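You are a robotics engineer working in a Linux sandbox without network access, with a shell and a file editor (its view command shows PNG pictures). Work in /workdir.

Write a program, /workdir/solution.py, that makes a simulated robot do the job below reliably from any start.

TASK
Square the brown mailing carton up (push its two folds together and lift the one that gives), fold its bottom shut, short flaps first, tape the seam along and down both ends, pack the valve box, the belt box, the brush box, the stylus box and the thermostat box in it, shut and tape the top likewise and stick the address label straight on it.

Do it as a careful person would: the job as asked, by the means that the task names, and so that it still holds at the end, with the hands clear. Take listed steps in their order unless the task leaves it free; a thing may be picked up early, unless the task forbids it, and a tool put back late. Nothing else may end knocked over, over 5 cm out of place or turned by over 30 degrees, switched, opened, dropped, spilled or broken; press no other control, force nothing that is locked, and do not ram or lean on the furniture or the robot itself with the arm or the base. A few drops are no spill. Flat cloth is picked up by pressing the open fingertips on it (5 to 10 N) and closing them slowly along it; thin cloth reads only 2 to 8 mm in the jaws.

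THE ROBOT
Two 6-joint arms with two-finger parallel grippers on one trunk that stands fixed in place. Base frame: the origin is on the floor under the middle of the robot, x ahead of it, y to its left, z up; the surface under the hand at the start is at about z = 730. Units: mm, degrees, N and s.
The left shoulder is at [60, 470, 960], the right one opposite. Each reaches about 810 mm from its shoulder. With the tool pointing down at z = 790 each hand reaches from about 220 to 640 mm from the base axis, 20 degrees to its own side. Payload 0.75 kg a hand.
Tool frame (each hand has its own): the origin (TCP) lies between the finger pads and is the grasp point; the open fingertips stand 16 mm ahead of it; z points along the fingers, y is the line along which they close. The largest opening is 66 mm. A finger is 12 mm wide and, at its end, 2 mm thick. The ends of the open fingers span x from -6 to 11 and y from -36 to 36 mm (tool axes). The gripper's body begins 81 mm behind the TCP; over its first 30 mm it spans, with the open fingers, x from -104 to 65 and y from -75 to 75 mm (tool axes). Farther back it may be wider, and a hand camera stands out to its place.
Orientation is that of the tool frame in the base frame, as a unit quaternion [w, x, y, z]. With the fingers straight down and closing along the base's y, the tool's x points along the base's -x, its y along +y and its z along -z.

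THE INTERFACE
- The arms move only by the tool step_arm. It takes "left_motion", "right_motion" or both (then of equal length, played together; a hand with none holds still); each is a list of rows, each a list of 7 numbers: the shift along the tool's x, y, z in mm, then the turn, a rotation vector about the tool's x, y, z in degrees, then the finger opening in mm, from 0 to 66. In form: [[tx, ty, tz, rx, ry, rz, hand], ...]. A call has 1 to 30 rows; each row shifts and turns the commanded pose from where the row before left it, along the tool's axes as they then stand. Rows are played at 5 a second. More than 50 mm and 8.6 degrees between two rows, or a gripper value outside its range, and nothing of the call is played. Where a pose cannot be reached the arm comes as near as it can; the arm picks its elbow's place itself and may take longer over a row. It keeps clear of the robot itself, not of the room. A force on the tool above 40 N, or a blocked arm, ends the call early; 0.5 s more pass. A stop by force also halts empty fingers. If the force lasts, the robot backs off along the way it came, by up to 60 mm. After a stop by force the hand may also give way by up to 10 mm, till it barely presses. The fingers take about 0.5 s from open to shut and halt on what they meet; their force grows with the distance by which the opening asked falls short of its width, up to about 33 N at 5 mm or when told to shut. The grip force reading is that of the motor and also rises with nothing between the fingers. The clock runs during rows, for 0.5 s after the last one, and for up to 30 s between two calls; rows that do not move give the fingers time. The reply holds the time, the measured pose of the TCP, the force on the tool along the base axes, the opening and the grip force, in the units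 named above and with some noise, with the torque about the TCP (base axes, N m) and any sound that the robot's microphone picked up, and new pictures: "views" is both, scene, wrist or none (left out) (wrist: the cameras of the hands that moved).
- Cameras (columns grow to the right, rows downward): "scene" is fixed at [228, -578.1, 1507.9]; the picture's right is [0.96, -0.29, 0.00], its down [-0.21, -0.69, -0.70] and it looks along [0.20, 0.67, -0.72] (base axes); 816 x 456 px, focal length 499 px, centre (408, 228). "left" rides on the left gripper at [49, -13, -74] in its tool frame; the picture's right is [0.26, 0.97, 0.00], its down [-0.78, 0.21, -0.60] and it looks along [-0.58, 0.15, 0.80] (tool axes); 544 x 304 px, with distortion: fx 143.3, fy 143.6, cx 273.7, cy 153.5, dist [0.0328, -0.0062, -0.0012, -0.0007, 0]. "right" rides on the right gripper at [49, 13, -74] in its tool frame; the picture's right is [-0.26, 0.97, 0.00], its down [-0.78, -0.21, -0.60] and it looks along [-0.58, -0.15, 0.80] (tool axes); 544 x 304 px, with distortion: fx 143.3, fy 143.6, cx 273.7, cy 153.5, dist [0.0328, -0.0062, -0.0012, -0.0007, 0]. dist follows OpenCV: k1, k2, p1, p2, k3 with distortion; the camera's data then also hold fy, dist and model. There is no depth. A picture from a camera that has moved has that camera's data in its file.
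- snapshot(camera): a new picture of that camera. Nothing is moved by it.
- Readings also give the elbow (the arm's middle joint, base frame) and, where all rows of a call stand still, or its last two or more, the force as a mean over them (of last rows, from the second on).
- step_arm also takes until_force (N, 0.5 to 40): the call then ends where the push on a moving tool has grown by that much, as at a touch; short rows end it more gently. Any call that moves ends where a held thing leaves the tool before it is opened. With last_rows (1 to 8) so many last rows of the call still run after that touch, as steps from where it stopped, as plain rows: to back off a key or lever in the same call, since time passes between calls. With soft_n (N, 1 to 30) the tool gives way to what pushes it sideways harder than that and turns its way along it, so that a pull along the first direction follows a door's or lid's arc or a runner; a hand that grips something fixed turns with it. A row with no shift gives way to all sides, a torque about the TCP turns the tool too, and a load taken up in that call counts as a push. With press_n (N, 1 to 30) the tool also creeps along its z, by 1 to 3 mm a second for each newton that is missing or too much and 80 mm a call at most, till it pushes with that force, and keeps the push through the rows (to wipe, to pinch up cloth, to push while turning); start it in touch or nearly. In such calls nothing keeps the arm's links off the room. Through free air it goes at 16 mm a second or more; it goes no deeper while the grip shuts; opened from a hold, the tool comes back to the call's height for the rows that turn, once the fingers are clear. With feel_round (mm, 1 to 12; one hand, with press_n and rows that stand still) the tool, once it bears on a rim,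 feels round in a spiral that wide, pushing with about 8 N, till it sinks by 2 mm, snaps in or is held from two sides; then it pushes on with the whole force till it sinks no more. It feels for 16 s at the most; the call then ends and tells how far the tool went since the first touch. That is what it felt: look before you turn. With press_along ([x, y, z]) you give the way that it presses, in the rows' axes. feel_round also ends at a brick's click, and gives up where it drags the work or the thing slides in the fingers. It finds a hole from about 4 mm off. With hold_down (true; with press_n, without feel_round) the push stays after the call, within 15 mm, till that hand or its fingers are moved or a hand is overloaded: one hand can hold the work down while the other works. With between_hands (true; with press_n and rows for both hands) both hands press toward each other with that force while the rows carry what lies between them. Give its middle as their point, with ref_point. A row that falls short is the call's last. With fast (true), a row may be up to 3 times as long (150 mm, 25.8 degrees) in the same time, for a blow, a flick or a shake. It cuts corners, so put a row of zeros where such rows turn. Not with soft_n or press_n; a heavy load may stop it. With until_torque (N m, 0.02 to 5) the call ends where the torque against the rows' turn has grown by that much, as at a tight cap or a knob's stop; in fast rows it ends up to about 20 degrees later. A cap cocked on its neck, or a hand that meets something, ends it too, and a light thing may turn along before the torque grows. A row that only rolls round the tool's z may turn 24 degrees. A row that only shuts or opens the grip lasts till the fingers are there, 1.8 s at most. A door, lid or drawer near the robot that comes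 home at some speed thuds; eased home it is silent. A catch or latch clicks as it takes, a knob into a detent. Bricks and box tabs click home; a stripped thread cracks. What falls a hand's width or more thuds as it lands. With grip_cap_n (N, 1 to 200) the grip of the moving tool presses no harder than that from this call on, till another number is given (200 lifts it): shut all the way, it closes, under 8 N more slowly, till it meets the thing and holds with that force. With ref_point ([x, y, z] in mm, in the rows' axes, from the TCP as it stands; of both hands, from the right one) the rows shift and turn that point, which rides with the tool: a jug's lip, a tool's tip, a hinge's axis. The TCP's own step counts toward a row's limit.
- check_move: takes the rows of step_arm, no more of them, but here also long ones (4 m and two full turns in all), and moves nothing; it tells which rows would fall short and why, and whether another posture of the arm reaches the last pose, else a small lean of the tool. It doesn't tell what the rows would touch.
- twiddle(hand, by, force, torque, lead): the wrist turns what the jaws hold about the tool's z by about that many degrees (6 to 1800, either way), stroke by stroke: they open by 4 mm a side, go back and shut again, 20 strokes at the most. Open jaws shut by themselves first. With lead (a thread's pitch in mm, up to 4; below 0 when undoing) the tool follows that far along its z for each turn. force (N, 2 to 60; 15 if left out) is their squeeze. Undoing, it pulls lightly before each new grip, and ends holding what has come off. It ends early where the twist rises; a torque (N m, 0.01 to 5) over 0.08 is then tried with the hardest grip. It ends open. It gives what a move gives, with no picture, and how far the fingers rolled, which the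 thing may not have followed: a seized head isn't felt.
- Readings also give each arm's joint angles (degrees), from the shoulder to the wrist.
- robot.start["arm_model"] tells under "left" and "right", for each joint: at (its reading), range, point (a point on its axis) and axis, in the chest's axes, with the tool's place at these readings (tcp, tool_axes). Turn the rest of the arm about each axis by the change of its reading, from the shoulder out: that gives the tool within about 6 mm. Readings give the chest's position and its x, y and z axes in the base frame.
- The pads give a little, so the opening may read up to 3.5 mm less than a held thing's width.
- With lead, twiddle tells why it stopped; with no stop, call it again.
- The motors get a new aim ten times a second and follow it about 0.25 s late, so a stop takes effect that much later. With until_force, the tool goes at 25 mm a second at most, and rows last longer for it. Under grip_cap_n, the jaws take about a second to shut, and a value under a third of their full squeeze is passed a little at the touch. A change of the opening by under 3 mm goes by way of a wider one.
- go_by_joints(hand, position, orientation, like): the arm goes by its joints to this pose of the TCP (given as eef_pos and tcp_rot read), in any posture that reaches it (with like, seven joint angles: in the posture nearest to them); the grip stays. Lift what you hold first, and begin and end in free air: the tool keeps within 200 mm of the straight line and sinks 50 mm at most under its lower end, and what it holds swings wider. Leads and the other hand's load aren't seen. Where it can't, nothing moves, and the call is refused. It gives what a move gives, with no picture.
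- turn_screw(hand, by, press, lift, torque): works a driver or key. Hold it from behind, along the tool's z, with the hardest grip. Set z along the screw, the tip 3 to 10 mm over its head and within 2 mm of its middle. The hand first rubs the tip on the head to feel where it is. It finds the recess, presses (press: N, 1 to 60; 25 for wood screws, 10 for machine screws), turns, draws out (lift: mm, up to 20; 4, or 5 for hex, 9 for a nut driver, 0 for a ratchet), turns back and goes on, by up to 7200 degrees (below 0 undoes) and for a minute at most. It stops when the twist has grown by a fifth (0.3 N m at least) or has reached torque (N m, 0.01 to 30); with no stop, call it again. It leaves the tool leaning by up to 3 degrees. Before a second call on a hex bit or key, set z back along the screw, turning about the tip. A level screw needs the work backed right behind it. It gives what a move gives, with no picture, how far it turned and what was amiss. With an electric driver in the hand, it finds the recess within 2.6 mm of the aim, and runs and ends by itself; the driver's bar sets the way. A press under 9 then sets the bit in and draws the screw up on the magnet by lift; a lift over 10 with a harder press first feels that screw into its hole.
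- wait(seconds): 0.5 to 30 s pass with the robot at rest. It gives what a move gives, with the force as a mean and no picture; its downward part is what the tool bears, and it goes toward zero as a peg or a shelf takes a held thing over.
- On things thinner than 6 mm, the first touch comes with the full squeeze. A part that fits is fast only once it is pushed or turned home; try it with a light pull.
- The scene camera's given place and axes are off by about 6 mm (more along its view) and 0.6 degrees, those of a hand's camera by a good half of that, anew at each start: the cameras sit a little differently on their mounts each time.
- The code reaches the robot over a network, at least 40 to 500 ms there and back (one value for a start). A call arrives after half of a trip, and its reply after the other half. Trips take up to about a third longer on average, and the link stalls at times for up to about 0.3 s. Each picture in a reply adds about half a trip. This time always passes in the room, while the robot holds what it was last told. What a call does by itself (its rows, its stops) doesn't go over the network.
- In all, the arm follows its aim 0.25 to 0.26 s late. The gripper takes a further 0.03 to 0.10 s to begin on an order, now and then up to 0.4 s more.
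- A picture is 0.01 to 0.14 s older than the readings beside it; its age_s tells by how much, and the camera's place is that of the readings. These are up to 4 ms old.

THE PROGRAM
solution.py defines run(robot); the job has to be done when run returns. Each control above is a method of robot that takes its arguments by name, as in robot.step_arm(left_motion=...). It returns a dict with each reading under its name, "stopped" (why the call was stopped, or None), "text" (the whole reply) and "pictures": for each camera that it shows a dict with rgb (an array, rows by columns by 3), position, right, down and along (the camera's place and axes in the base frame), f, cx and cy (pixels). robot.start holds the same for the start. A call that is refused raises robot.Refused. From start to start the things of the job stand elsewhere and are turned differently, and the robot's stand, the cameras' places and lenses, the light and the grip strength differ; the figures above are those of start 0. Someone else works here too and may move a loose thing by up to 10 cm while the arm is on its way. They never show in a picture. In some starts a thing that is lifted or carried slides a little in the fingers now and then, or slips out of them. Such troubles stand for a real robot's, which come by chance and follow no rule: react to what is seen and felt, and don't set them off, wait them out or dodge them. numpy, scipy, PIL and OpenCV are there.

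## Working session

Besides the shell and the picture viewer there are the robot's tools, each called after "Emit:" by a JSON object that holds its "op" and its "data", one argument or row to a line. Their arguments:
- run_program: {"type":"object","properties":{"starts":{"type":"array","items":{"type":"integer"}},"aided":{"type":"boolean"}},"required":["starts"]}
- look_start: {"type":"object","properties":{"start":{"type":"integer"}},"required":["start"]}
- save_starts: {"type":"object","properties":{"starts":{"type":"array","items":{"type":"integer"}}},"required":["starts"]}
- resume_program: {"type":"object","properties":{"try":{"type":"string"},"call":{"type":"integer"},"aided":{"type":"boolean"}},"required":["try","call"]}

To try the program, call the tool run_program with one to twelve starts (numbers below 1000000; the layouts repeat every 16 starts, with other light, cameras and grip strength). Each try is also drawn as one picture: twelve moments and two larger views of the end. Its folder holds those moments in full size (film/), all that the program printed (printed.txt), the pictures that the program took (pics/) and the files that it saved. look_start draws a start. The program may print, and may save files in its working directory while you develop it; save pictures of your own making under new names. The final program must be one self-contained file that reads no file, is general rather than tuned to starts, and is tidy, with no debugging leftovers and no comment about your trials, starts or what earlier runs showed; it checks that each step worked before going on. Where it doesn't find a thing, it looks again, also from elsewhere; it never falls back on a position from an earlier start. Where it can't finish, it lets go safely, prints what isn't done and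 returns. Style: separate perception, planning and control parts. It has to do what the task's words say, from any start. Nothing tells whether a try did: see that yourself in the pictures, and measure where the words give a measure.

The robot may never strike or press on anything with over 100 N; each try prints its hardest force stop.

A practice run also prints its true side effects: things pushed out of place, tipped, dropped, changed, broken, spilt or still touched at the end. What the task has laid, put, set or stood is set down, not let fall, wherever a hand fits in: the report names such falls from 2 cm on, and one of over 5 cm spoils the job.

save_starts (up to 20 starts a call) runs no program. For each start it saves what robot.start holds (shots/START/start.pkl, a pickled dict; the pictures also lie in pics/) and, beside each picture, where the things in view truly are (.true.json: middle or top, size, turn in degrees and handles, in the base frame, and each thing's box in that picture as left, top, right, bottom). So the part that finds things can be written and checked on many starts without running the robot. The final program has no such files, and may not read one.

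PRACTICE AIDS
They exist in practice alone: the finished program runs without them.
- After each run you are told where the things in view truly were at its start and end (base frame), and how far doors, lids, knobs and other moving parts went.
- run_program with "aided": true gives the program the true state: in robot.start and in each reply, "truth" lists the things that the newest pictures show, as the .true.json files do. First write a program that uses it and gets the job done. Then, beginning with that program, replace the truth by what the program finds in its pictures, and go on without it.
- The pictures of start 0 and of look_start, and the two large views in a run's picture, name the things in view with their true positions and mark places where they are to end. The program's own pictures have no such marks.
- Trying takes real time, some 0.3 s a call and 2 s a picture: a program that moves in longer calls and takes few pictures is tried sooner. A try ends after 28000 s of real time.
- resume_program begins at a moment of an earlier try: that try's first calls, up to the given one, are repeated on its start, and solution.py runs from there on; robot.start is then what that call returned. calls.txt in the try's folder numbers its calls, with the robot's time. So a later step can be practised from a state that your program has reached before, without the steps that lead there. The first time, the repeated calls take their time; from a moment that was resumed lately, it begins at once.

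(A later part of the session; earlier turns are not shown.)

Emit:
{"op": "run_program", "data": {
  "starts": [1,2,4,5,6,7],
  "aided": true
}}

```text
start 1: the program ran to its end; ended at 2 s after 1 calls; force stops 0; side effects: none; picture: runs/036_start1/film.png
truly, at the start (base frame, mm): brown mailing carton middle [476.0, 92.0, 732.0], turned -97.0 degrees; valve box middle [419.0, 458.0, 758.0], turned 91.0 degrees; brown mailing carton inside top [432.0, 97.0, 813.0], turned -97.0 degrees; belt box middle [534.0, 471.0, 751.0], turned 91.0 degrees; brush box middle [426.0, 335.0, 753.0], turned 91.0 degrees; stylus box middle [542.0, 371.0, 750.0], turned 91.0 degrees; thermostat box middle [529.0, 287.0, 755.0], turned 91.0 degrees; address label middle [659.0, -230.0, 805.0], turned -90.0 degrees; brown mailing carton back bottom flap middle [367.0, -56.0, 741.0], turned to 0.0 degrees (shut 90.0, open 0.0); brown mailing carton right bottom flap middle [367.0, -87.0, 735.0], turned to -0.0 degrees (shut 90.0, open 0.0); brown mailing carton front bottom flap middle [386.0, 103.0, 732.0], turned to 0.0 degrees (shut 90.0, open 0.0); brown mailing carton back wall middle [457.0, -67.0, 741.0], turned to 178.0 degrees (shut 90.0, open 0.0); brown mailing carton left bottom flap middle [393.0, 132.0, 738.0], turned to 0.0 degrees (shut 90.0, open 0.0); brown mailing carton right wall middle [454.0, -97.0, 735.0], turned to 2.0 degrees (shut 90.0, open 0.0); brown mailing carton left wall middle [480.0, 122.0, 738.0], turned to 2.0 degrees (shut 90.0, open 0.0); order board middle [487.0, 382.0, 734.0], turned 1.0 degrees
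truly, at the end (base frame, mm): brown mailing carton middle [476.0, 92.0, 732.0], turned -97.0 degrees; valve box middle [419.0, 458.0, 758.0], turned 91.0 degrees; brown mailing carton inside top [432.0, 97.0, 813.0], turned -97.0 degrees; belt box middle [534.0, 471.0, 751.0], turned 91.0 degrees; brush box middle [426.0, 335.0, 753.0], turned 91.0 degrees; stylus box middle [542.0, 371.0, 750.0], turned 91.0 degrees; thermostat box middle [529.0, 287.0, 755.0], turned 91.0 degrees; address label middle [659.0, -230.0, 805.0], turned -90.0 degrees; brown mailing carton back bottom flap middle [367.0, -56.0, 741.0], turned to 0.0 degrees (shut 90.0, open 0.0); brown mailing carton right bottom flap middle [367.0, -87.0, 735.0], turned to -0.0 degrees (shut 90.0, open 0.0); brown mailing carton front bottom flap middle [386.0, 103.0, 732.0], turned to 0.0 degrees (shut 90.0, open 0.0); brown mailing carton back wall middle [457.0, -67.0, 741.0], turned to 178.0 degrees (shut 90.0, open 0.0); brown mailing carton left bottom flap middle [393.0, 132.0, 738.0], turned to 0.0 degrees (shut 90.0, open 0.0); brown mailing carton right wall middle [454.0, -97.0, 735.0], turned to 2.0 degrees (shut 90.0, open 0.0); brown mailing carton left wall middle [480.0, 122.0, 738.0], turned to 2.0 degrees (shut 90.0, open 0.0); order board middle [487.0, 382.0, 734.0], turned 1.0 degrees
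truly, parts that move: brown mailing carton back bottom flap turns from 90 (shut) to 0 (open) degrees: 0 at the start, 0 to 0 on the way, 0 at the end; brown mailing carton right bottom flap turns from 90 (shut) to 0 (open) degrees: -0 at the start, -0 to -0 on the way, -0 at the end; brown mailing carton front bottom flap turns from 90 (shut) to 0 (open) degrees: 0 at the start, 0 to 0 on the way, 0 at the end; brown mailing carton back wall turns from 90 (shut) to 0 (open) degrees: 178 at the start, 178 to 178 on the way, 178 at the end; brown mailing carton left bottom flap turns from 90 (shut) to 0 (open) degrees: 0 at the start, 0 to 0 on the way, 0 at the end; brown mailing carton right wall turns from 90 (shut) to 0 (open) degrees: 2 at the start, 2 to 2 on the way, 2 at the end; brown mailing carton left wall turns from 90 (shut) to 0 (open) degrees: 2 at the start, 2 to 2 on the way, 2 at the end
25.8 25.7 0.0 1.8

start 2: the program ran to its end; ended at 2 s after 1 calls; force stops 0; side effects: none; picture: runs/036_start2/film.png
truly, at the start (base frame, mm): brown mailing carton middle [327.0, -16.0, 732.0], turned -93.0 degrees; valve box middle [292.0, 283.0, 758.0], turned 178.0 degrees; brown mailing carton inside top [283.0, -14.0, 813.0], turned -93.0 degrees; belt box middle [287.0, 400.0, 751.0], turned 178.0 degrees; brush box middle [415.0, 282.0, 753.0], turned 178.0 degrees; stylus box middle [387.0, 400.0, 750.0], turned 178.0 degrees; thermostat box middle [471.0, 382.0, 755.0], turned 178.0 degrees; address label middle [509.0, -280.0, 805.0], turned -90.0 degrees; brown mailing carton left wall middle [329.0, 14.0, 738.0], turned to 2.0 degrees (shut 90.0, open 0.0); brown mailing carton left bottom flap middle [241.0,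 18.0, 738.0], turned to 0.0 degrees (shut 90.0, open 0.0); brown mailing carton front bottom flap middle [236.0, -11.0, 732.0], turned to 0.0 degrees (shut 90.0, open 0.0); brown mailing carton left top flap middle [416.0, 9.0, 738.0], turned to 0.0 degrees (shut 90.0, open 0.0); order board middle [373.0, 346.0, 734.0], turned 88.0 degrees; brown mailing carton front top flap middle [418.0, -22.0, 732.0], turned to 0.0 degrees (shut 90.0, open 0.0); brown mailing carton back wall middle [318.0, -176.0, 741.0], turned to 178.0 degrees (shut 90.0, open 0.0); brown mailing carton back bottom flap middle [227.0, -171.0, 741.0], turned to 0.0 degrees (shut 90.0, open 0.0)
truly, at the end (base frame, mm): brown mailing carton middle [327.0, -16.0, 732.0], turned -93.0 degrees; valve box middle [292.0, 283.0, 758.0], turned 178.0 degrees; brown mailing carton inside top [283.0, -14.0, 813.0], turned -93.0 degrees; belt box middle [287.0, 400.0, 751.0], turned 178.0 degrees; brush box middle [415.0, 282.0, 753.0], turned 178.0 degrees; stylus box middle [387.0, 400.0, 750.0], turned 178.0 degrees; thermostat box middle [471.0, 382.0, 755.0], turned 178.0 degrees; address label middle [509.0, -280.0, 805.0], turned -90.0 degrees; brown mailing carton left wall middle [329.0, 14.0, 738.0], turned to 2.0 degrees (shut 90.0, open 0.0); brown mailing carton left bottom flap middle [241.0, 18.0, 738.0], turned to 0.0 degrees (shut 90.0, open 0.0); brown mailing carton front bottom flap middle [236.0, -11.0, 732.0], turned to 0.0 degrees (shut 90.0, open 0.0); brown mailing carton left top flap middle [416.0, 9.0, 738.0], turned to 0.0 degrees (shut 90.0, open 0.0); order board middle [373.0, 346.0, 734.0], turned 88.0 degrees; brown mailing carton front top flap middle [418.0, -22.0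, 732.0], turned to 0.0 degrees (shut 90.0, open 0.0); brown mailing carton back wall middle [318.0, -176.0, 741.0], turned to 178.0 degrees (shut 90.0, open 0.0); brown mailing carton back bottom flap middle [227.0, -171.0, 741.0], turned to 0.0 degrees (shut 90.0, open 0.0)
truly, parts that move: brown mailing carton left wall turns from 90 (shut) to 0 (open) degrees: 2 at the start, 2 to 2 on the way, 2 at the end; brown mailing carton left bottom flap turns from 90 (shut) to 0 (open) degrees: 0 at the start, 0 to 0 on the way, 0 at the end; brown mailing carton front bottom flap turns from 90 (shut) to 0 (open) degrees: 0 at the start, 0 to 0 on the way, 0 at the end; brown mailing carton left top flap turns from 90 (shut) to 0 (open) degrees: 0 at the start, 0 to 0 on the way, 0 at the end; brown mailing carton front top flap turns from 90 (shut) to 0 (open) degrees: 0 at the start, 0 to 0 on the way, 0 at the end; brown mailing carton back wall turns from 90 (shut) to 0 (open) degrees: 178 at the start, 178 to 178 on the way, 178 at the end; brown mailing carton back bottom flap turns from 90 (shut) to 0 (open) degrees: 0 at the start, 0 to 0 on the way, 0 at the end
25.7 25.5 0.0 1.8

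start 4: the program ran to its end; ended at 2 s after 1 calls; force stops 0; side effects: none; picture: runs/036_start4/film.png
truly, at the start (base frame, mm): brown mailing carton middle [361.0, 41.0, 732.0], turned -97.0 degrees; valve box middle [292.0, 395.0, 758.0], turned 121.0 degrees; brown mailing carton inside top [317.0, 47.0, 813.0], turned -97.0 degrees; belt box middle [387.0, 463.0, 751.0], turned 121.0 degrees; brush box middle [359.0, 292.0, 753.0], turned 121.0 degrees; stylus box middle [442.0, 380.0, 750.0], turned 121.0 degrees; thermostat box middle [473.0, 300.0, 755.0], turned 121.0 degrees; address label middle [559.0, -280.0, 805.0], turned -90.0 degrees; order board middle [389.0, 362.0, 734.0], turned 31.0 degrees; brown mailing carton front bottom flap middle [271.0, 53.0, 732.0], turned to 0.0 degrees (shut 90.0, open 0.0); brown mailing carton left bottom flap middle [278.0, 83.0, 738.0], turned to 0.0 degrees (shut 90.0, open 0.0); brown mailing carton back bottom flap middle [250.0, -105.0, 741.0], turned to 0.0 degrees (shut 90.0, open 0.0); brown mailing carton back wall middle [341.0, -117.0, 741.0], turned to 178.0 degrees (shut 90.0, open 0.0); brown mailing carton left wall middle [365.0, 71.0, 738.0], turned to 2.0 degrees (shut 90.0, open 0.0); brown mailing carton left top flap middle [452.0, 60.0, 738.0], turned to 0.0 degrees (shut 90.0, open 0.0); brown mailing carton front top flap middle [452.0, 30.0, 732.0], turned to 0.0 degrees (shut 90.0, open 0.0)
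truly, at the end (base frame, mm): brown mailing carton middle [361.0, 41.0, 732.0], turned -97.0 degrees; valve box middle [292.0, 395.0, 758.0], turned 121.0 degrees; brown mailing carton inside top [317.0, 47.0, 813.0], turned -97.0 degrees; belt box middle [387.0, 463.0, 751.0], turned 121.0 degrees; brush box middle [359.0, 292.0, 753.0], turned 121.0 degrees; stylus box middle [442.0, 380.0, 750.0], turned 121.0 degrees; thermostat box middle [473.0, 300.0, 755.0], turned 121.0 degrees; address label middle [559.0, -280.0, 805.0], turned -90.0 degrees; order board middle [389.0, 362.0, 734.0], turned 31.0 degrees; brown mailing carton front bottom flap middle [271.0, 53.0, 732.0], turned to 0.0 degrees (shut 90.0, open 0.0); brown mailing carton left bottom flap middle [278.0, 83.0, 738.0], turned to 0.0 degrees (shut 90.0, open 0.0); brown mailing carton back bottom flap middle [250.0, -105.0, 741.0], turned to 0.0 degrees (shut 90.0, open 0.0); brown mailing carton left wall middle [365.0, 71.0, 738.0], turned to 2.0 degrees (shut 90.0, open 0.0); brown mailing carton back wall middle [341.0, -117.0, 741.0], turned to 178.0 degrees (shut 90.0, open 0.0); brown mailing carton left top flap middle [452.0, 60.0, 738.0], turned to 0.0 degrees (shut 90.0, open 0.0); brown mailing carton front top flap middle [452.0, 30.0, 732.0], turned to 0.0 degrees (shut 90.0, open 0.0)
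truly, parts that move: brown mailing carton front bottom flap turns from 90 (shut) to 0 (open) degrees: 0 at the start, 0 to 0 on the way, 0 at the end; brown mailing carton left bottom flap turns from 90 (shut) to 0 (open) degrees: 0 at the start, 0 to 0 on the way, 0 at the end; brown mailing carton back bottom flap turns from 90 (shut) to 0 (open) degrees: 0 at the start, 0 to 0 on the way, 0 at the end; brown mailing carton back wall turns from 90 (shut) to 0 (open) degrees: 178 at the start, 178 to 178 on the way, 178 at the end; brown mailing carton left wall turns from 90 (shut) to 0 (open) degrees: 2 at the start, 2 to 2 on the way, 2 at the end; brown mailing carton left top flap turns from 90 (shut) to 0 (open) degrees: 0 at the start, 0 to 0 on the way, 0 at the end; brown mailing carton front top flap turns from 90 (shut) to 0 (open) degrees: 0 at the start, 0 to 0 on the way, 0 at the end
21.2 21.1 0.0 1.8

start 5: the program ran to its end; ended at 2 s after 1 calls; force stops 0; side effects: none; picture: runs/036_start5/film.png
truly, at the start (base frame, mm): brown mailing carton middle [367.0, -19.0, 732.0], turned -81.0 degrees; valve box middle [282.0, 302.0, 758.0], turned 172.0 degrees; brown mailing carton inside top [323.0, -25.0, 813.0], turned -81.0 degrees; belt box middle [288.0, 419.0, 751.0], turned 172.0 degrees; brush box middle [404.0, 289.0, 753.0], turned 172.0 degrees; stylus box middle [388.0, 410.0, 750.0], turned 172.0 degrees; thermostat box middle [469.0, 383.0, 755.0], turned 172.0 degrees; address label middle [559.0, -330.0, 805.0], turned -90.0 degrees; brown mailing carton left wall middle [363.0, 11.0, 738.0], turned to 2.0 degrees (shut 90.0, open 0.0); brown mailing carton left bottom flap middle [276.0, -2.0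, 738.0], turned to 0.0 degrees (shut 90.0, open 0.0); brown mailing carton front bottom flap middle [277.0, -32.0, 732.0], turned to 0.0 degrees (shut 90.0, open 0.0); brown mailing carton back wall middle [391.0, -177.0, 741.0], turned to 178.0 degrees (shut 90.0, open 0.0); brown mailing carton back bottom flap middle [301.0, -190.0, 741.0], turned to 0.0 degrees (shut 90.0, open 0.0); brown mailing carton left top flap middle [449.0, 24.0, 738.0], turned to 0.0 degrees (shut 90.0, open 0.0); brown mailing carton front top flap middle [457.0, -5.0, 732.0], turned to 0.0 degrees (shut 90.0, open 0.0); order board middle [368.0, 357.0, 734.0], turned 82.0 degrees
truly, at the end (base frame, mm): brown mailing carton middle [367.0, -19.0, 732.0], turned -81.0 degrees; valve box middle [282.0, 302.0, 758.0], turned 172.0 degrees; brown mailing carton inside top [323.0, -25.0, 813.0], turned -81.0 degrees; belt box middle [288.0, 419.0, 751.0], turned 172.0 degrees; brush box middle [404.0, 289.0, 753.0], turned 172.0 degrees; stylus box middle [388.0, 410.0, 750.0], turned 172.0 degrees; thermostat box middle [469.0, 383.0, 755.0], turned 172.0 degrees; address label middle [559.0, -330.0, 805.0], turned -90.0 degrees; brown mailing carton left wall middle [363.0, 11.0, 738.0], turned to 2.0 degrees (shut 90.0, open 0.0); brown mailing carton left bottom flap middle [276.0, -2.0, 738.0], turned to 0.0 degrees (shut 90.0, open 0.0); brown mailing carton front bottom flap middle [277.0, -32.0, 732.0], turned to 0.0 degrees (shut 90.0, open 0.0); brown mailing carton back wall middle [391.0, -177.0, 741.0], turned to 178.0 degrees (shut 90.0, open 0.0); brown mailing carton back bottom flap middle [301.0, -190.0, 741.0], turned to 0.0 degrees (shut 90.0, open 0.0); brown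 mailing carton left top flap middle [449.0, 24.0, 738.0], turned to 0.0 degrees (shut 90.0, open 0.0); brown mailing carton front top flap middle [457.0, -5.0, 732.0], turned to 0.0 degrees (shut 90.0, open 0.0); order board middle [368.0, 357.0, 734.0], turned 82.0 degrees
truly, parts that move: brown mailing carton left wall turns from 90 (shut) to 0 (open) degrees: 2 at the start, 2 to 2 on the way, 2 at the end; brown mailing carton left bottom flap turns from 90 (shut) to 0 (open) degrees: 0 at the start, 0 to 0 on the way, 0 at the end; brown mailing carton front bottom flap turns from 90 (shut) to 0 (open) degrees: 0 at the start, 0 to 0 on the way, 0 at the end; brown mailing carton back wall turns from 90 (shut) to 0 (open) degrees: 178 at the start, 178 to 178 on the way, 178 at the end; brown mailing carton back bottom flap turns from 90 (shut) to 0 (open) degrees: 0 at the start, 0 to 0 on the way, 0 at the end; brown mailing carton left top flap turns from 90 (shut) to 0 (open) degrees: 0 at the start, 0 to 0 on the way, 0 at the end; brown mailing carton front top flap turns from 90 (shut) to 0 (open) degrees: 0 at the start, 0 to 0 on the way, 0 at the end
25.3 25.3 0.0 1.8

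start 6: the program ran to its end; ended at 2 s after 1 calls; force stops 0; side effects: none; picture: runs/036_start6/film.png
truly, at the start (base frame, mm): brown mailing carton middle [406.0, 33.0, 732.0], turned -68.0 degrees; valve box middle [353.0, 308.0, 758.0], turned 168.0 degrees; brown mailing carton inside top [364.0, 16.0, 813.0], turned -68.0 degrees; belt box middle [367.0, 423.0, 751.0], turned 168.0 degrees; brush box middle [474.0, 286.0, 753.0], turned 168.0 degrees; stylus box middle [466.0, 407.0, 750.0], turned 168.0 degrees; thermostat box middle [545.0, 375.0, 755.0], turned 168.0 degrees; address label middle [609.0, -280.0, 805.0], turned -90.0 degrees; brown mailing carton left bottom flap middle [313.0, 28.0, 738.0], turned to 0.0 degrees (shut 90.0, open 0.0); brown mailing carton front bottom flap middle [321.0, -1.0, 732.0], turned to 0.0 degrees (shut 90.0, open 0.0); brown mailing carton back bottom flap middle [382.0, -149.0, 741.0], turned to 0.0 degrees (shut 90.0, open 0.0); order board middle [443.0, 356.0, 734.0], turned 78.0 degrees; brown mailing carton left wall middle [394.0, 61.0, 738.0], turned to 2.0 degrees (shut 90.0, open 0.0); brown mailing carton back wall middle [466.0, -115.0, 741.0], turned to 178.0 degrees (shut 90.0, open 0.0); brown mailing carton left top flap middle [475.0, 94.0, 738.0], turned to 0.0 degrees (shut 90.0, open 0.0); brown mailing carton front top flap middle [490.0, 68.0, 732.0], turned to 0.0 degrees (shut 90.0, open 0.0)
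truly, at the end (base frame, mm): brown mailing carton middle [406.0, 33.0, 732.0], turned -68.0 degrees; valve box middle [353.0, 308.0, 758.0], turned 168.0 degrees; brown mailing carton inside top [364.0, 16.0, 813.0], turned -68.0 degrees; belt box middle [367.0, 423.0, 751.0], turned 168.0 degrees; brush box middle [474.0, 286.0, 753.0], turned 168.0 degrees; stylus box middle [466.0, 407.0, 750.0], turned 168.0 degrees; thermostat box middle [545.0, 375.0, 755.0], turned 168.0 degrees; address label middle [609.0, -280.0, 805.0], turned -90.0 degrees; brown mailing carton left bottom flap middle [313.0, 28.0, 738.0], turned to 0.0 degrees (shut 90.0, open 0.0); brown mailing carton front bottom flap middle [321.0, -1.0, 732.0], turned to 0.0 degrees (shut 90.0, open 0.0); brown mailing carton back bottom flap middle [382.0, -149.0, 741.0], turned to 0.0 degrees (shut 90.0, open 0.0); order board middle [443.0, 356.0, 734.0], turned 78.0 degrees; brown mailing carton left wall middle [394.0, 61.0, 738.0], turned to 2.0 degrees (shut 90.0, open 0.0); brown mailing carton back wall middle [466.0, -115.0, 741.0], turned to 178.0 degrees (shut 90.0, open 0.0); brown mailing carton left top flap middle [475.0, 94.0, 738.0], turned to 0.0 degrees (shut 90.0, open 0.0); brown mailing carton front top flap middle [490.0, 68.0, 732.0], turned to 0.0 degrees (shut 90.0, open 0.0)
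truly, parts that move: brown mailing carton left bottom flap turns from 90 (shut) to 0 (open) degrees: 0 at the start, 0 to 0 on the way, 0 at the end; brown mailing carton front bottom flap turns from 90 (shut) to 0 (open) degrees: 0 at the start, 0 to 0 on the way, 0 at the end; brown mailing carton back bottom flap turns from 90 (shut) to 0 (open) degrees: 0 at the start, 0 to 0 on the way, 0 at the end; brown mailing carton left wall turns from 90 (shut) to 0 (open) degrees: 2 at the start, 2 to 2 on the way, 2 at the end; brown mailing carton back wall turns from 90 (shut) to 0 (open) degrees: 178 at the start, 178 to 178 on the way, 178 at the end; brown mailing carton left top flap turns from 90 (shut) to 0 (open) degrees: 0 at the start, 0 to 0 on the way, 0 at the end; brown mailing carton front top flap turns from 90 (shut) to 0 (open) degrees: 0 at the start, 0 to 0 on the way, 0 at the end
25.2 25.8 0.0 2.0

start 7: the program ran to its end; ended at 2 s after 1 calls; force stops 0; side effects: none; picture: runs/036_start7/film.png
truly, at the start (base frame, mm): valve box middle [430.0, 458.0, 758.0], turned 98.0 degrees; brown mailing carton inside top [445.0, 105.0, 813.0], turned -90.0 degrees; belt box middle [543.0, 484.0, 751.0], turned 98.0 degrees; brush box middle [451.0, 337.0, 753.0], turned 98.0 degrees; stylus box middle [562.0, 386.0, 750.0], turned 98.0 degrees; thermostat box middle [559.0, 301.0, 755.0], turned 98.0 degrees; address label middle [659.0, -230.0, 805.0], turned -90.0 degrees; brown mailing carton back bottom flap middle [399.0, -55.0, 741.0], turned to 0.0 degrees (shut 90.0, open 0.0); brown mailing carton right bottom flap middle [403.0, -85.0, 735.0], turned to -0.0 degrees (shut 90.0, open 0.0); brown mailing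 carton front bottom flap middle [399.0, 105.0, 732.0], turned to 0.0 degrees (shut 90.0, open 0.0); brown mailing carton left bottom flap middle [403.0, 135.0, 738.0], turned to 0.0 degrees (shut 90.0, open 0.0); brown mailing carton back wall middle [490.0, -55.0, 741.0], turned to 178.0 degrees (shut 90.0, open 0.0); brown mailing carton right wall middle [490.0, -85.0, 735.0], turned to 2.0 degrees (shut 90.0, open 0.0); brown mailing carton left wall middle [490.0, 135.0, 738.0], turned to 2.0 degrees (shut 90.0, open 0.0); order board middle [506.0, 390.0, 734.0], turned 8.0 degrees; brown mailing carton back top flap middle [581.0, -55.0, 741.0], turned to 0.0 degrees (shut 90.0, open 0.0)
truly, at the end (base frame, mm): valve box middle [430.0, 458.0, 758.0], turned 98.0 degrees; brown mailing carton inside top [445.0, 105.0, 813.0], turned -90.0 degrees; belt box middle [543.0, 484.0, 751.0], turned 98.0 degrees; brush box middle [451.0, 337.0, 753.0], turned 98.0 degrees; stylus box middle [562.0, 386.0, 750.0], turned 98.0 degrees; thermostat box middle [559.0, 301.0, 755.0], turned 98.0 degrees; address label middle [659.0, -230.0, 805.0], turned -90.0 degrees; brown mailing carton back bottom flap middle [399.0, -55.0, 741.0], turned to 0.0 degrees (shut 90.0, open 0.0); brown mailing carton right bottom flap middle [403.0, -85.0, 735.0], turned to -0.0 degrees (shut 90.0, open 0.0); brown mailing carton front bottom flap middle [399.0, 105.0, 732.0], turned to 0.0 degrees (shut 90.0, open 0.0); brown mailing carton left bottom flap middle [403.0, 135.0, 738.0], turned to 0.0 degrees (shut 90.0, open 0.0); brown mailing carton back wall middle [490.0, -55.0, 741.0], turned to 178.0 degrees (shut 90.0, open 0.0); brown mailing carton right wall middle [490.0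, -85.0, 735.0], turned to 2.0 degrees (shut 90.0, open 0.0); brown mailing carton left wall middle [490.0, 135.0, 738.0], turned to 2.0 degrees (shut 90.0, open 0.0); order board middle [506.0, 390.0, 734.0], turned 8.0 degrees; brown mailing carton back top flap middle [581.0, -55.0, 741.0], turned to 0.0 degrees (shut 90.0, open 0.0)
truly, parts that move: brown mailing carton back bottom flap turns from 90 (shut) to 0 (open) degrees: 0 at the start, 0 to 0 on the way, 0 at the end; brown mailing carton right bottom flap turns from 90 (shut) to 0 (open) degrees: -0 at the start, -0 to -0 on the way, -0 at the end; brown mailing carton front bottom flap turns from 90 (shut) to 0 (open) degrees: 0 at the start, 0 to 0 on the way, 0 at the end; brown mailing carton left bottom flap turns from 90 (shut) to 0 (open) degrees: 0 at the start, 0 to 0 on the way, 0 at the end; brown mailing carton back wall turns from 90 (shut) to 0 (open) degrees: 178 at the start, 178 to 178 on the way, 178 at the end; brown mailing carton right wall turns from 90 (shut) to 0 (open) degrees: 2 at the start, 2 to 2 on the way, 2 at the end; brown mailing carton left wall turns from 90 (shut) to 0 (open) degrees: 2 at the start, 2 to 2 on the way, 2 at the end; brown mailing carton back top flap turns from 90 (shut) to 0 (open) degrees: 0 at the start, 0 to 0 on the way, 0 at the end
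24.9 25.3 0.0 1.9
```

```bash
cd /workdir && python3 - <<'E'
import pickle,glob
for r in ('026_start0','035_start0'):
    L=pickle.load(open(f'runs/{r}/log.pkl','rb'))
    print(r,[(x['n'],x['right_grip_width'],x['right_gripper_force'],x['left_grip_width'],x['left_gripper_force']) for x in L if 'right_grip_width' in x][::3])
for f in glob.glob('runs/00[0-9]_start3/log.pkl')+glob.glob('runs/01*_start3/log.pkl'):
    L=pickle.load(open(f,'rb')); print(f,max(x.get('right_gripper_force',0) for x in L))
E
```

```text
026_start0 [(0, 29.9, 0.1, 29.8, 0.1), (68, 0.0, 25.5, 0.3, 25.4), (73, 0.0, 26.0, 0.3, 25.7), (76, 0.0, 26.0, 0.3, 26.2), (79, 0.0, 26.8, 0.3, 26.1), (82, 0.0, 25.9, 0.3, 25.9)]
035_start0 [(0, 0.0, 25.4, 0.3, 26.2), (88, 45.5, 0.1, 0.3, 25.9), (91, 45.5, 0.2, 0.3, 25.9), (94, 21.6, 33.1, 0.3, 26.0), (97, 21.6, 32.5, 0.3, 26.2), (100, 21.6, 32.2, 65.3, 0.1), (103, 21.6, 32.3, 65.4, 0.1), (107, 21.6, 32.0, 65.4, 0.0), (110, 21.6, 31.7, 65.4, 0.1), (114, 21.6, 31.7, 0.0, 25.7), (117, 23.8, 32.9, 0.0, 25.9), (123, 33.9, 33.1, 0.0, 26.1), (126, 19.4, 32.3, 65.7, 0.1)]
runs/005_start3/log.pkl 0.3
```

```bash
cd /workdir && ls -la . src dev && cat src/a_geometry.py
```

```text
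.:
total 56
drwxr-xr-x  9 agent agent 4096 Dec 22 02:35 .
drwxr-xr-x 22 root  root  4096 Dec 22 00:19 ..
-rw-r--r--  1 agent agent  764 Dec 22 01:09 crop.py
drwxr-xr-x  3 agent agent 4096 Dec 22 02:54 dev
-rwxr-xr-x  1 agent agent  214 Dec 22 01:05 last.sh
-rw-r--r--  1 agent agent  705 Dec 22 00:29 mont.py
drwxr-xr-x  2 agent agent 4096 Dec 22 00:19 pics
-rwxr-xr-x  1 agent agent  455 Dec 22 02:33 rep.sh
drwxr-xr-x 45 agent agent 4096 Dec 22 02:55 runs
drwxr-xr-x 18 agent agent 4096 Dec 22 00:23 shots
-rw-r--r--  1 agent agent  231 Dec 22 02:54 solution.py
drwxr-xr-x  2 agent agent 4096 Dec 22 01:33 src
drwxr-xr-x  3 agent agent 4096 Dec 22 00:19 start0
drwxr-xr-x  2 agent agent 4096 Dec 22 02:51 viz

dev:
total 36300
drwxr-xr-x 3 agent agent     4096 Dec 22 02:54 .
drwxr-xr-x 9 agent agent     4096 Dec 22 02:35 ..
drwxr-xr-x 2 agent agent     4096 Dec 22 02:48 __pycache__
-rw-r--r-- 1 agent agent 18532327 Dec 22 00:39 cal_005_start0.pkl
-rw-r--r-- 1 agent agent 18538948 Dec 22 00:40 cal_005_start3.pkl
-rw-r--r-- 1 agent agent     3463 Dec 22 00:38 edgefit.py
-rw-r--r-- 1 agent agent     5069 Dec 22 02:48 exp.py
-rw-r--r-- 1 agent agent      678 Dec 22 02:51 gunlog.py
-rw-r--r-- 1 agent agent      535 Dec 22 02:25 lg.py
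-rw-r--r-- 1 agent agent    13595 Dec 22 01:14 lib.py
-rw-r--r-- 1 agent agent     1859 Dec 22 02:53 s_tape.py
-rw-r--r-- 1 agent agent     1241 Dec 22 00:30 t_box.py
-rw-r--r-- 1 agent agent     2516 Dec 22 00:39 t_cal.py
-rw-r--r-- 1 agent agent     2970 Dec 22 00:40 t_cal2.py
-rw-r--r-- 1 agent agent     1050 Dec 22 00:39 t_geo.py
-rw-r--r-- 1 agent agent      687 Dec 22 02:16 t_gunik.py
-rw-r--r-- 1 agent agent     1291 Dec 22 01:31 t_id.py
-rw-r--r-- 1 agent agent      483 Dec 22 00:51 t_r.py
-rw-r--r-- 1 agent agent      845 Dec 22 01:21 t_stiff.py
-rw-r--r-- 1 agent agent     1224 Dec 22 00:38 t_table.py
-rw-r--r-- 1 agent agent     2150 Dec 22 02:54 x_tape1.py

src:
total 24
drwxr-xr-x 2 agent agent 4096 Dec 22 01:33 .
drwxr-xr-x 9 agent agent 4096 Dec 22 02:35 ..
-rw-r--r-- 1 agent agent 3986 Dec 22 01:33 a_geometry.py
-rw-r--r-- 1 agent agent 9305 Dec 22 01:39 b_control.py
import numpy as np
import cv2
from scipy.optimize import least_squares
from scipy.spatial.transform import Rotation


# ======================================================================================
# Geometry and kinematics (mm, degrees, N; base frame unless told otherwise)
# ======================================================================================

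def vec(*a):
    return np.array(a, float)


X, Y, Z = np.eye(3)


def unit(v):
    return np.asarray(v, float) / np.linalg.norm(v)


def cos_sin(angle):
    return np.cos(np.radians(angle)), np.sin(np.radians(angle))


def heading(angle):
    return vec(*cos_sin(angle), 0)


def bearing(v):
    return np.degrees(np.arctan2(v[1], v[0]))


def wrap(angle, period=360.0):
    return (angle + period / 2) % period - period / 2


def rx(angle):
    c, s = cos_sin(angle)
    return np.array([[1, 0, 0], [0, c, -s], [0, s, c]])


def ry(angle):
    c, s = cos_sin(angle)
    return np.array([[c, 0, s], [0, 1, 0], [-s, 0, c]])


def rz(angle):
    c, s = cos_sin(angle)
    return np.array([[c, -s, 0], [s, c, 0], [0, 0, 1]])


def rot(rotvec):
    return cv2.Rodrigues(np.radians(np.asarray(rotvec, float)))[0]


def rotvec(R):
    return Rotation.from_matrix(R).as_rotvec(degrees=True)


def cross(a, b):
    return vec(a[1] * b[2] - a[2] * b[1], a[2] * b[0] - a[0] * b[2], a[0] * b[1] - a[1] * b[0])


def pointing(yaw, pitch, roll=0.0):
    """Tool axes with the fingers toward `yaw`, `pitch` below level; at roll 0 they close sideways."""
    return rz(yaw) @ ry(90 + pitch) @ rz(roll)


SIDE = {'left': 1, 'right': -1}
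JOINT_LOW = vec(-175, -104, 2, -175, -105, -175)
JOINT_HIGH = vec(175, 70, 178, 175, 126, 175)
JOINT_SIGN = {'left': vec(-1, 1, 1, -1, 1, -1), 'right': np.ones(6)}
UPPER_ARM, FOREARM, WRIST_TO_TCP = vec(60, 0, 300), 300.0, 200.0


def shoulder(hand):
    return vec(60, 470 * SIDE[hand], 960)


def chain(hand, q):
    """Points and directions of the six joint axes, and the tool pose."""
    R1 = rz(q[0])
    R2 = R1 @ ry(q[1])
    R3 = R2 @ ry(q[2])
    R4 = R3 @ rz(q[3])
    R6 = R4 @ ry(q[4]) @ rz(q[5])
    base = shoulder(hand)
    elbow = base + R2 @ UPPER_ARM
    wrist = elbow + FOREARM * R3[:, 2]
    points = np.array([base, base, elbow, wrist, wrist, wrist])
    axes = np.array([Z, R1[:, 1], R1[:, 1], R3[:, 2], R4[:, 1], R6[:, 2]])
    return points, axes, wrist + WRIST_TO_TCP * R6[:, 2], R6


def forward(hand, q):
    return chain(hand, q)[2:]


def postures(hand, p, R):
    """All joint vectors (elbow up) that put the tool at this pose."""
    w = p - WRIST_TO_TCP * R[:, 2] - shoulder(hand)
    upper, d = np.linalg.norm(UPPER_ARM), np.linalg.norm(w)
    if not 60 < d < upper + FOREARM - 1:
        return []
    crook = np.degrees(np.arctan2(UPPER_ARM[0], UPPER_ARM[2]))
    q1 = bearing(w)
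    q2 = np.degrees(np.arctan2(np.hypot(w[0], w[1]), w[2])
                    - np.arccos((upper ** 2 + d ** 2 - FOREARM ** 2) / (2 * upper * d))) - crook
    q3 = 180 + crook - np.degrees(np.arccos((upper ** 2 + FOREARM ** 2 - d ** 2) / (2 * upper * FOREARM)))
    M = (rz(q1) @ ry(q2 + q3)).T @ R
    found = []
    for s in (1, -1):
        q = vec(q1, q2, q3, bearing(s * M[:2, 2]), s * np.degrees(np.arccos(np.clip(M[2, 2], -1, 1))),
                bearing((-s * M[2, 0], s * M[2, 1])))
        if (q >= JOINT_LOW).all() and (q <= JOINT_HIGH).all():
            found.append(q)
    return found


def inverse(hand, p, R, near=vec(0, 0, 90, 0, 60, 0)):
    return min(postures(hand, p, R), key=lambda q: np.abs(q - near)[3:].sum(), default=None)


def read_pose(reply, hand):
    w, x, y, z = reply[hand + '_tcp_rot']
    return vec(*reply[hand + '_eef_pos']), Rotation.from_quat([x, y, z, w]).as_matrix()


def read_joints(reply, hand):
    coarse = vec(*reply[hand + '_joint angles'])[[0, 1, 3, 4, 5, 6]] * JOINT_SIGN[hand]
    fine = inverse(hand, *read_pose(reply, hand), coarse)
    return fine if fine is not None and np.abs(fine - coarse).max() < 1 else coarse
```

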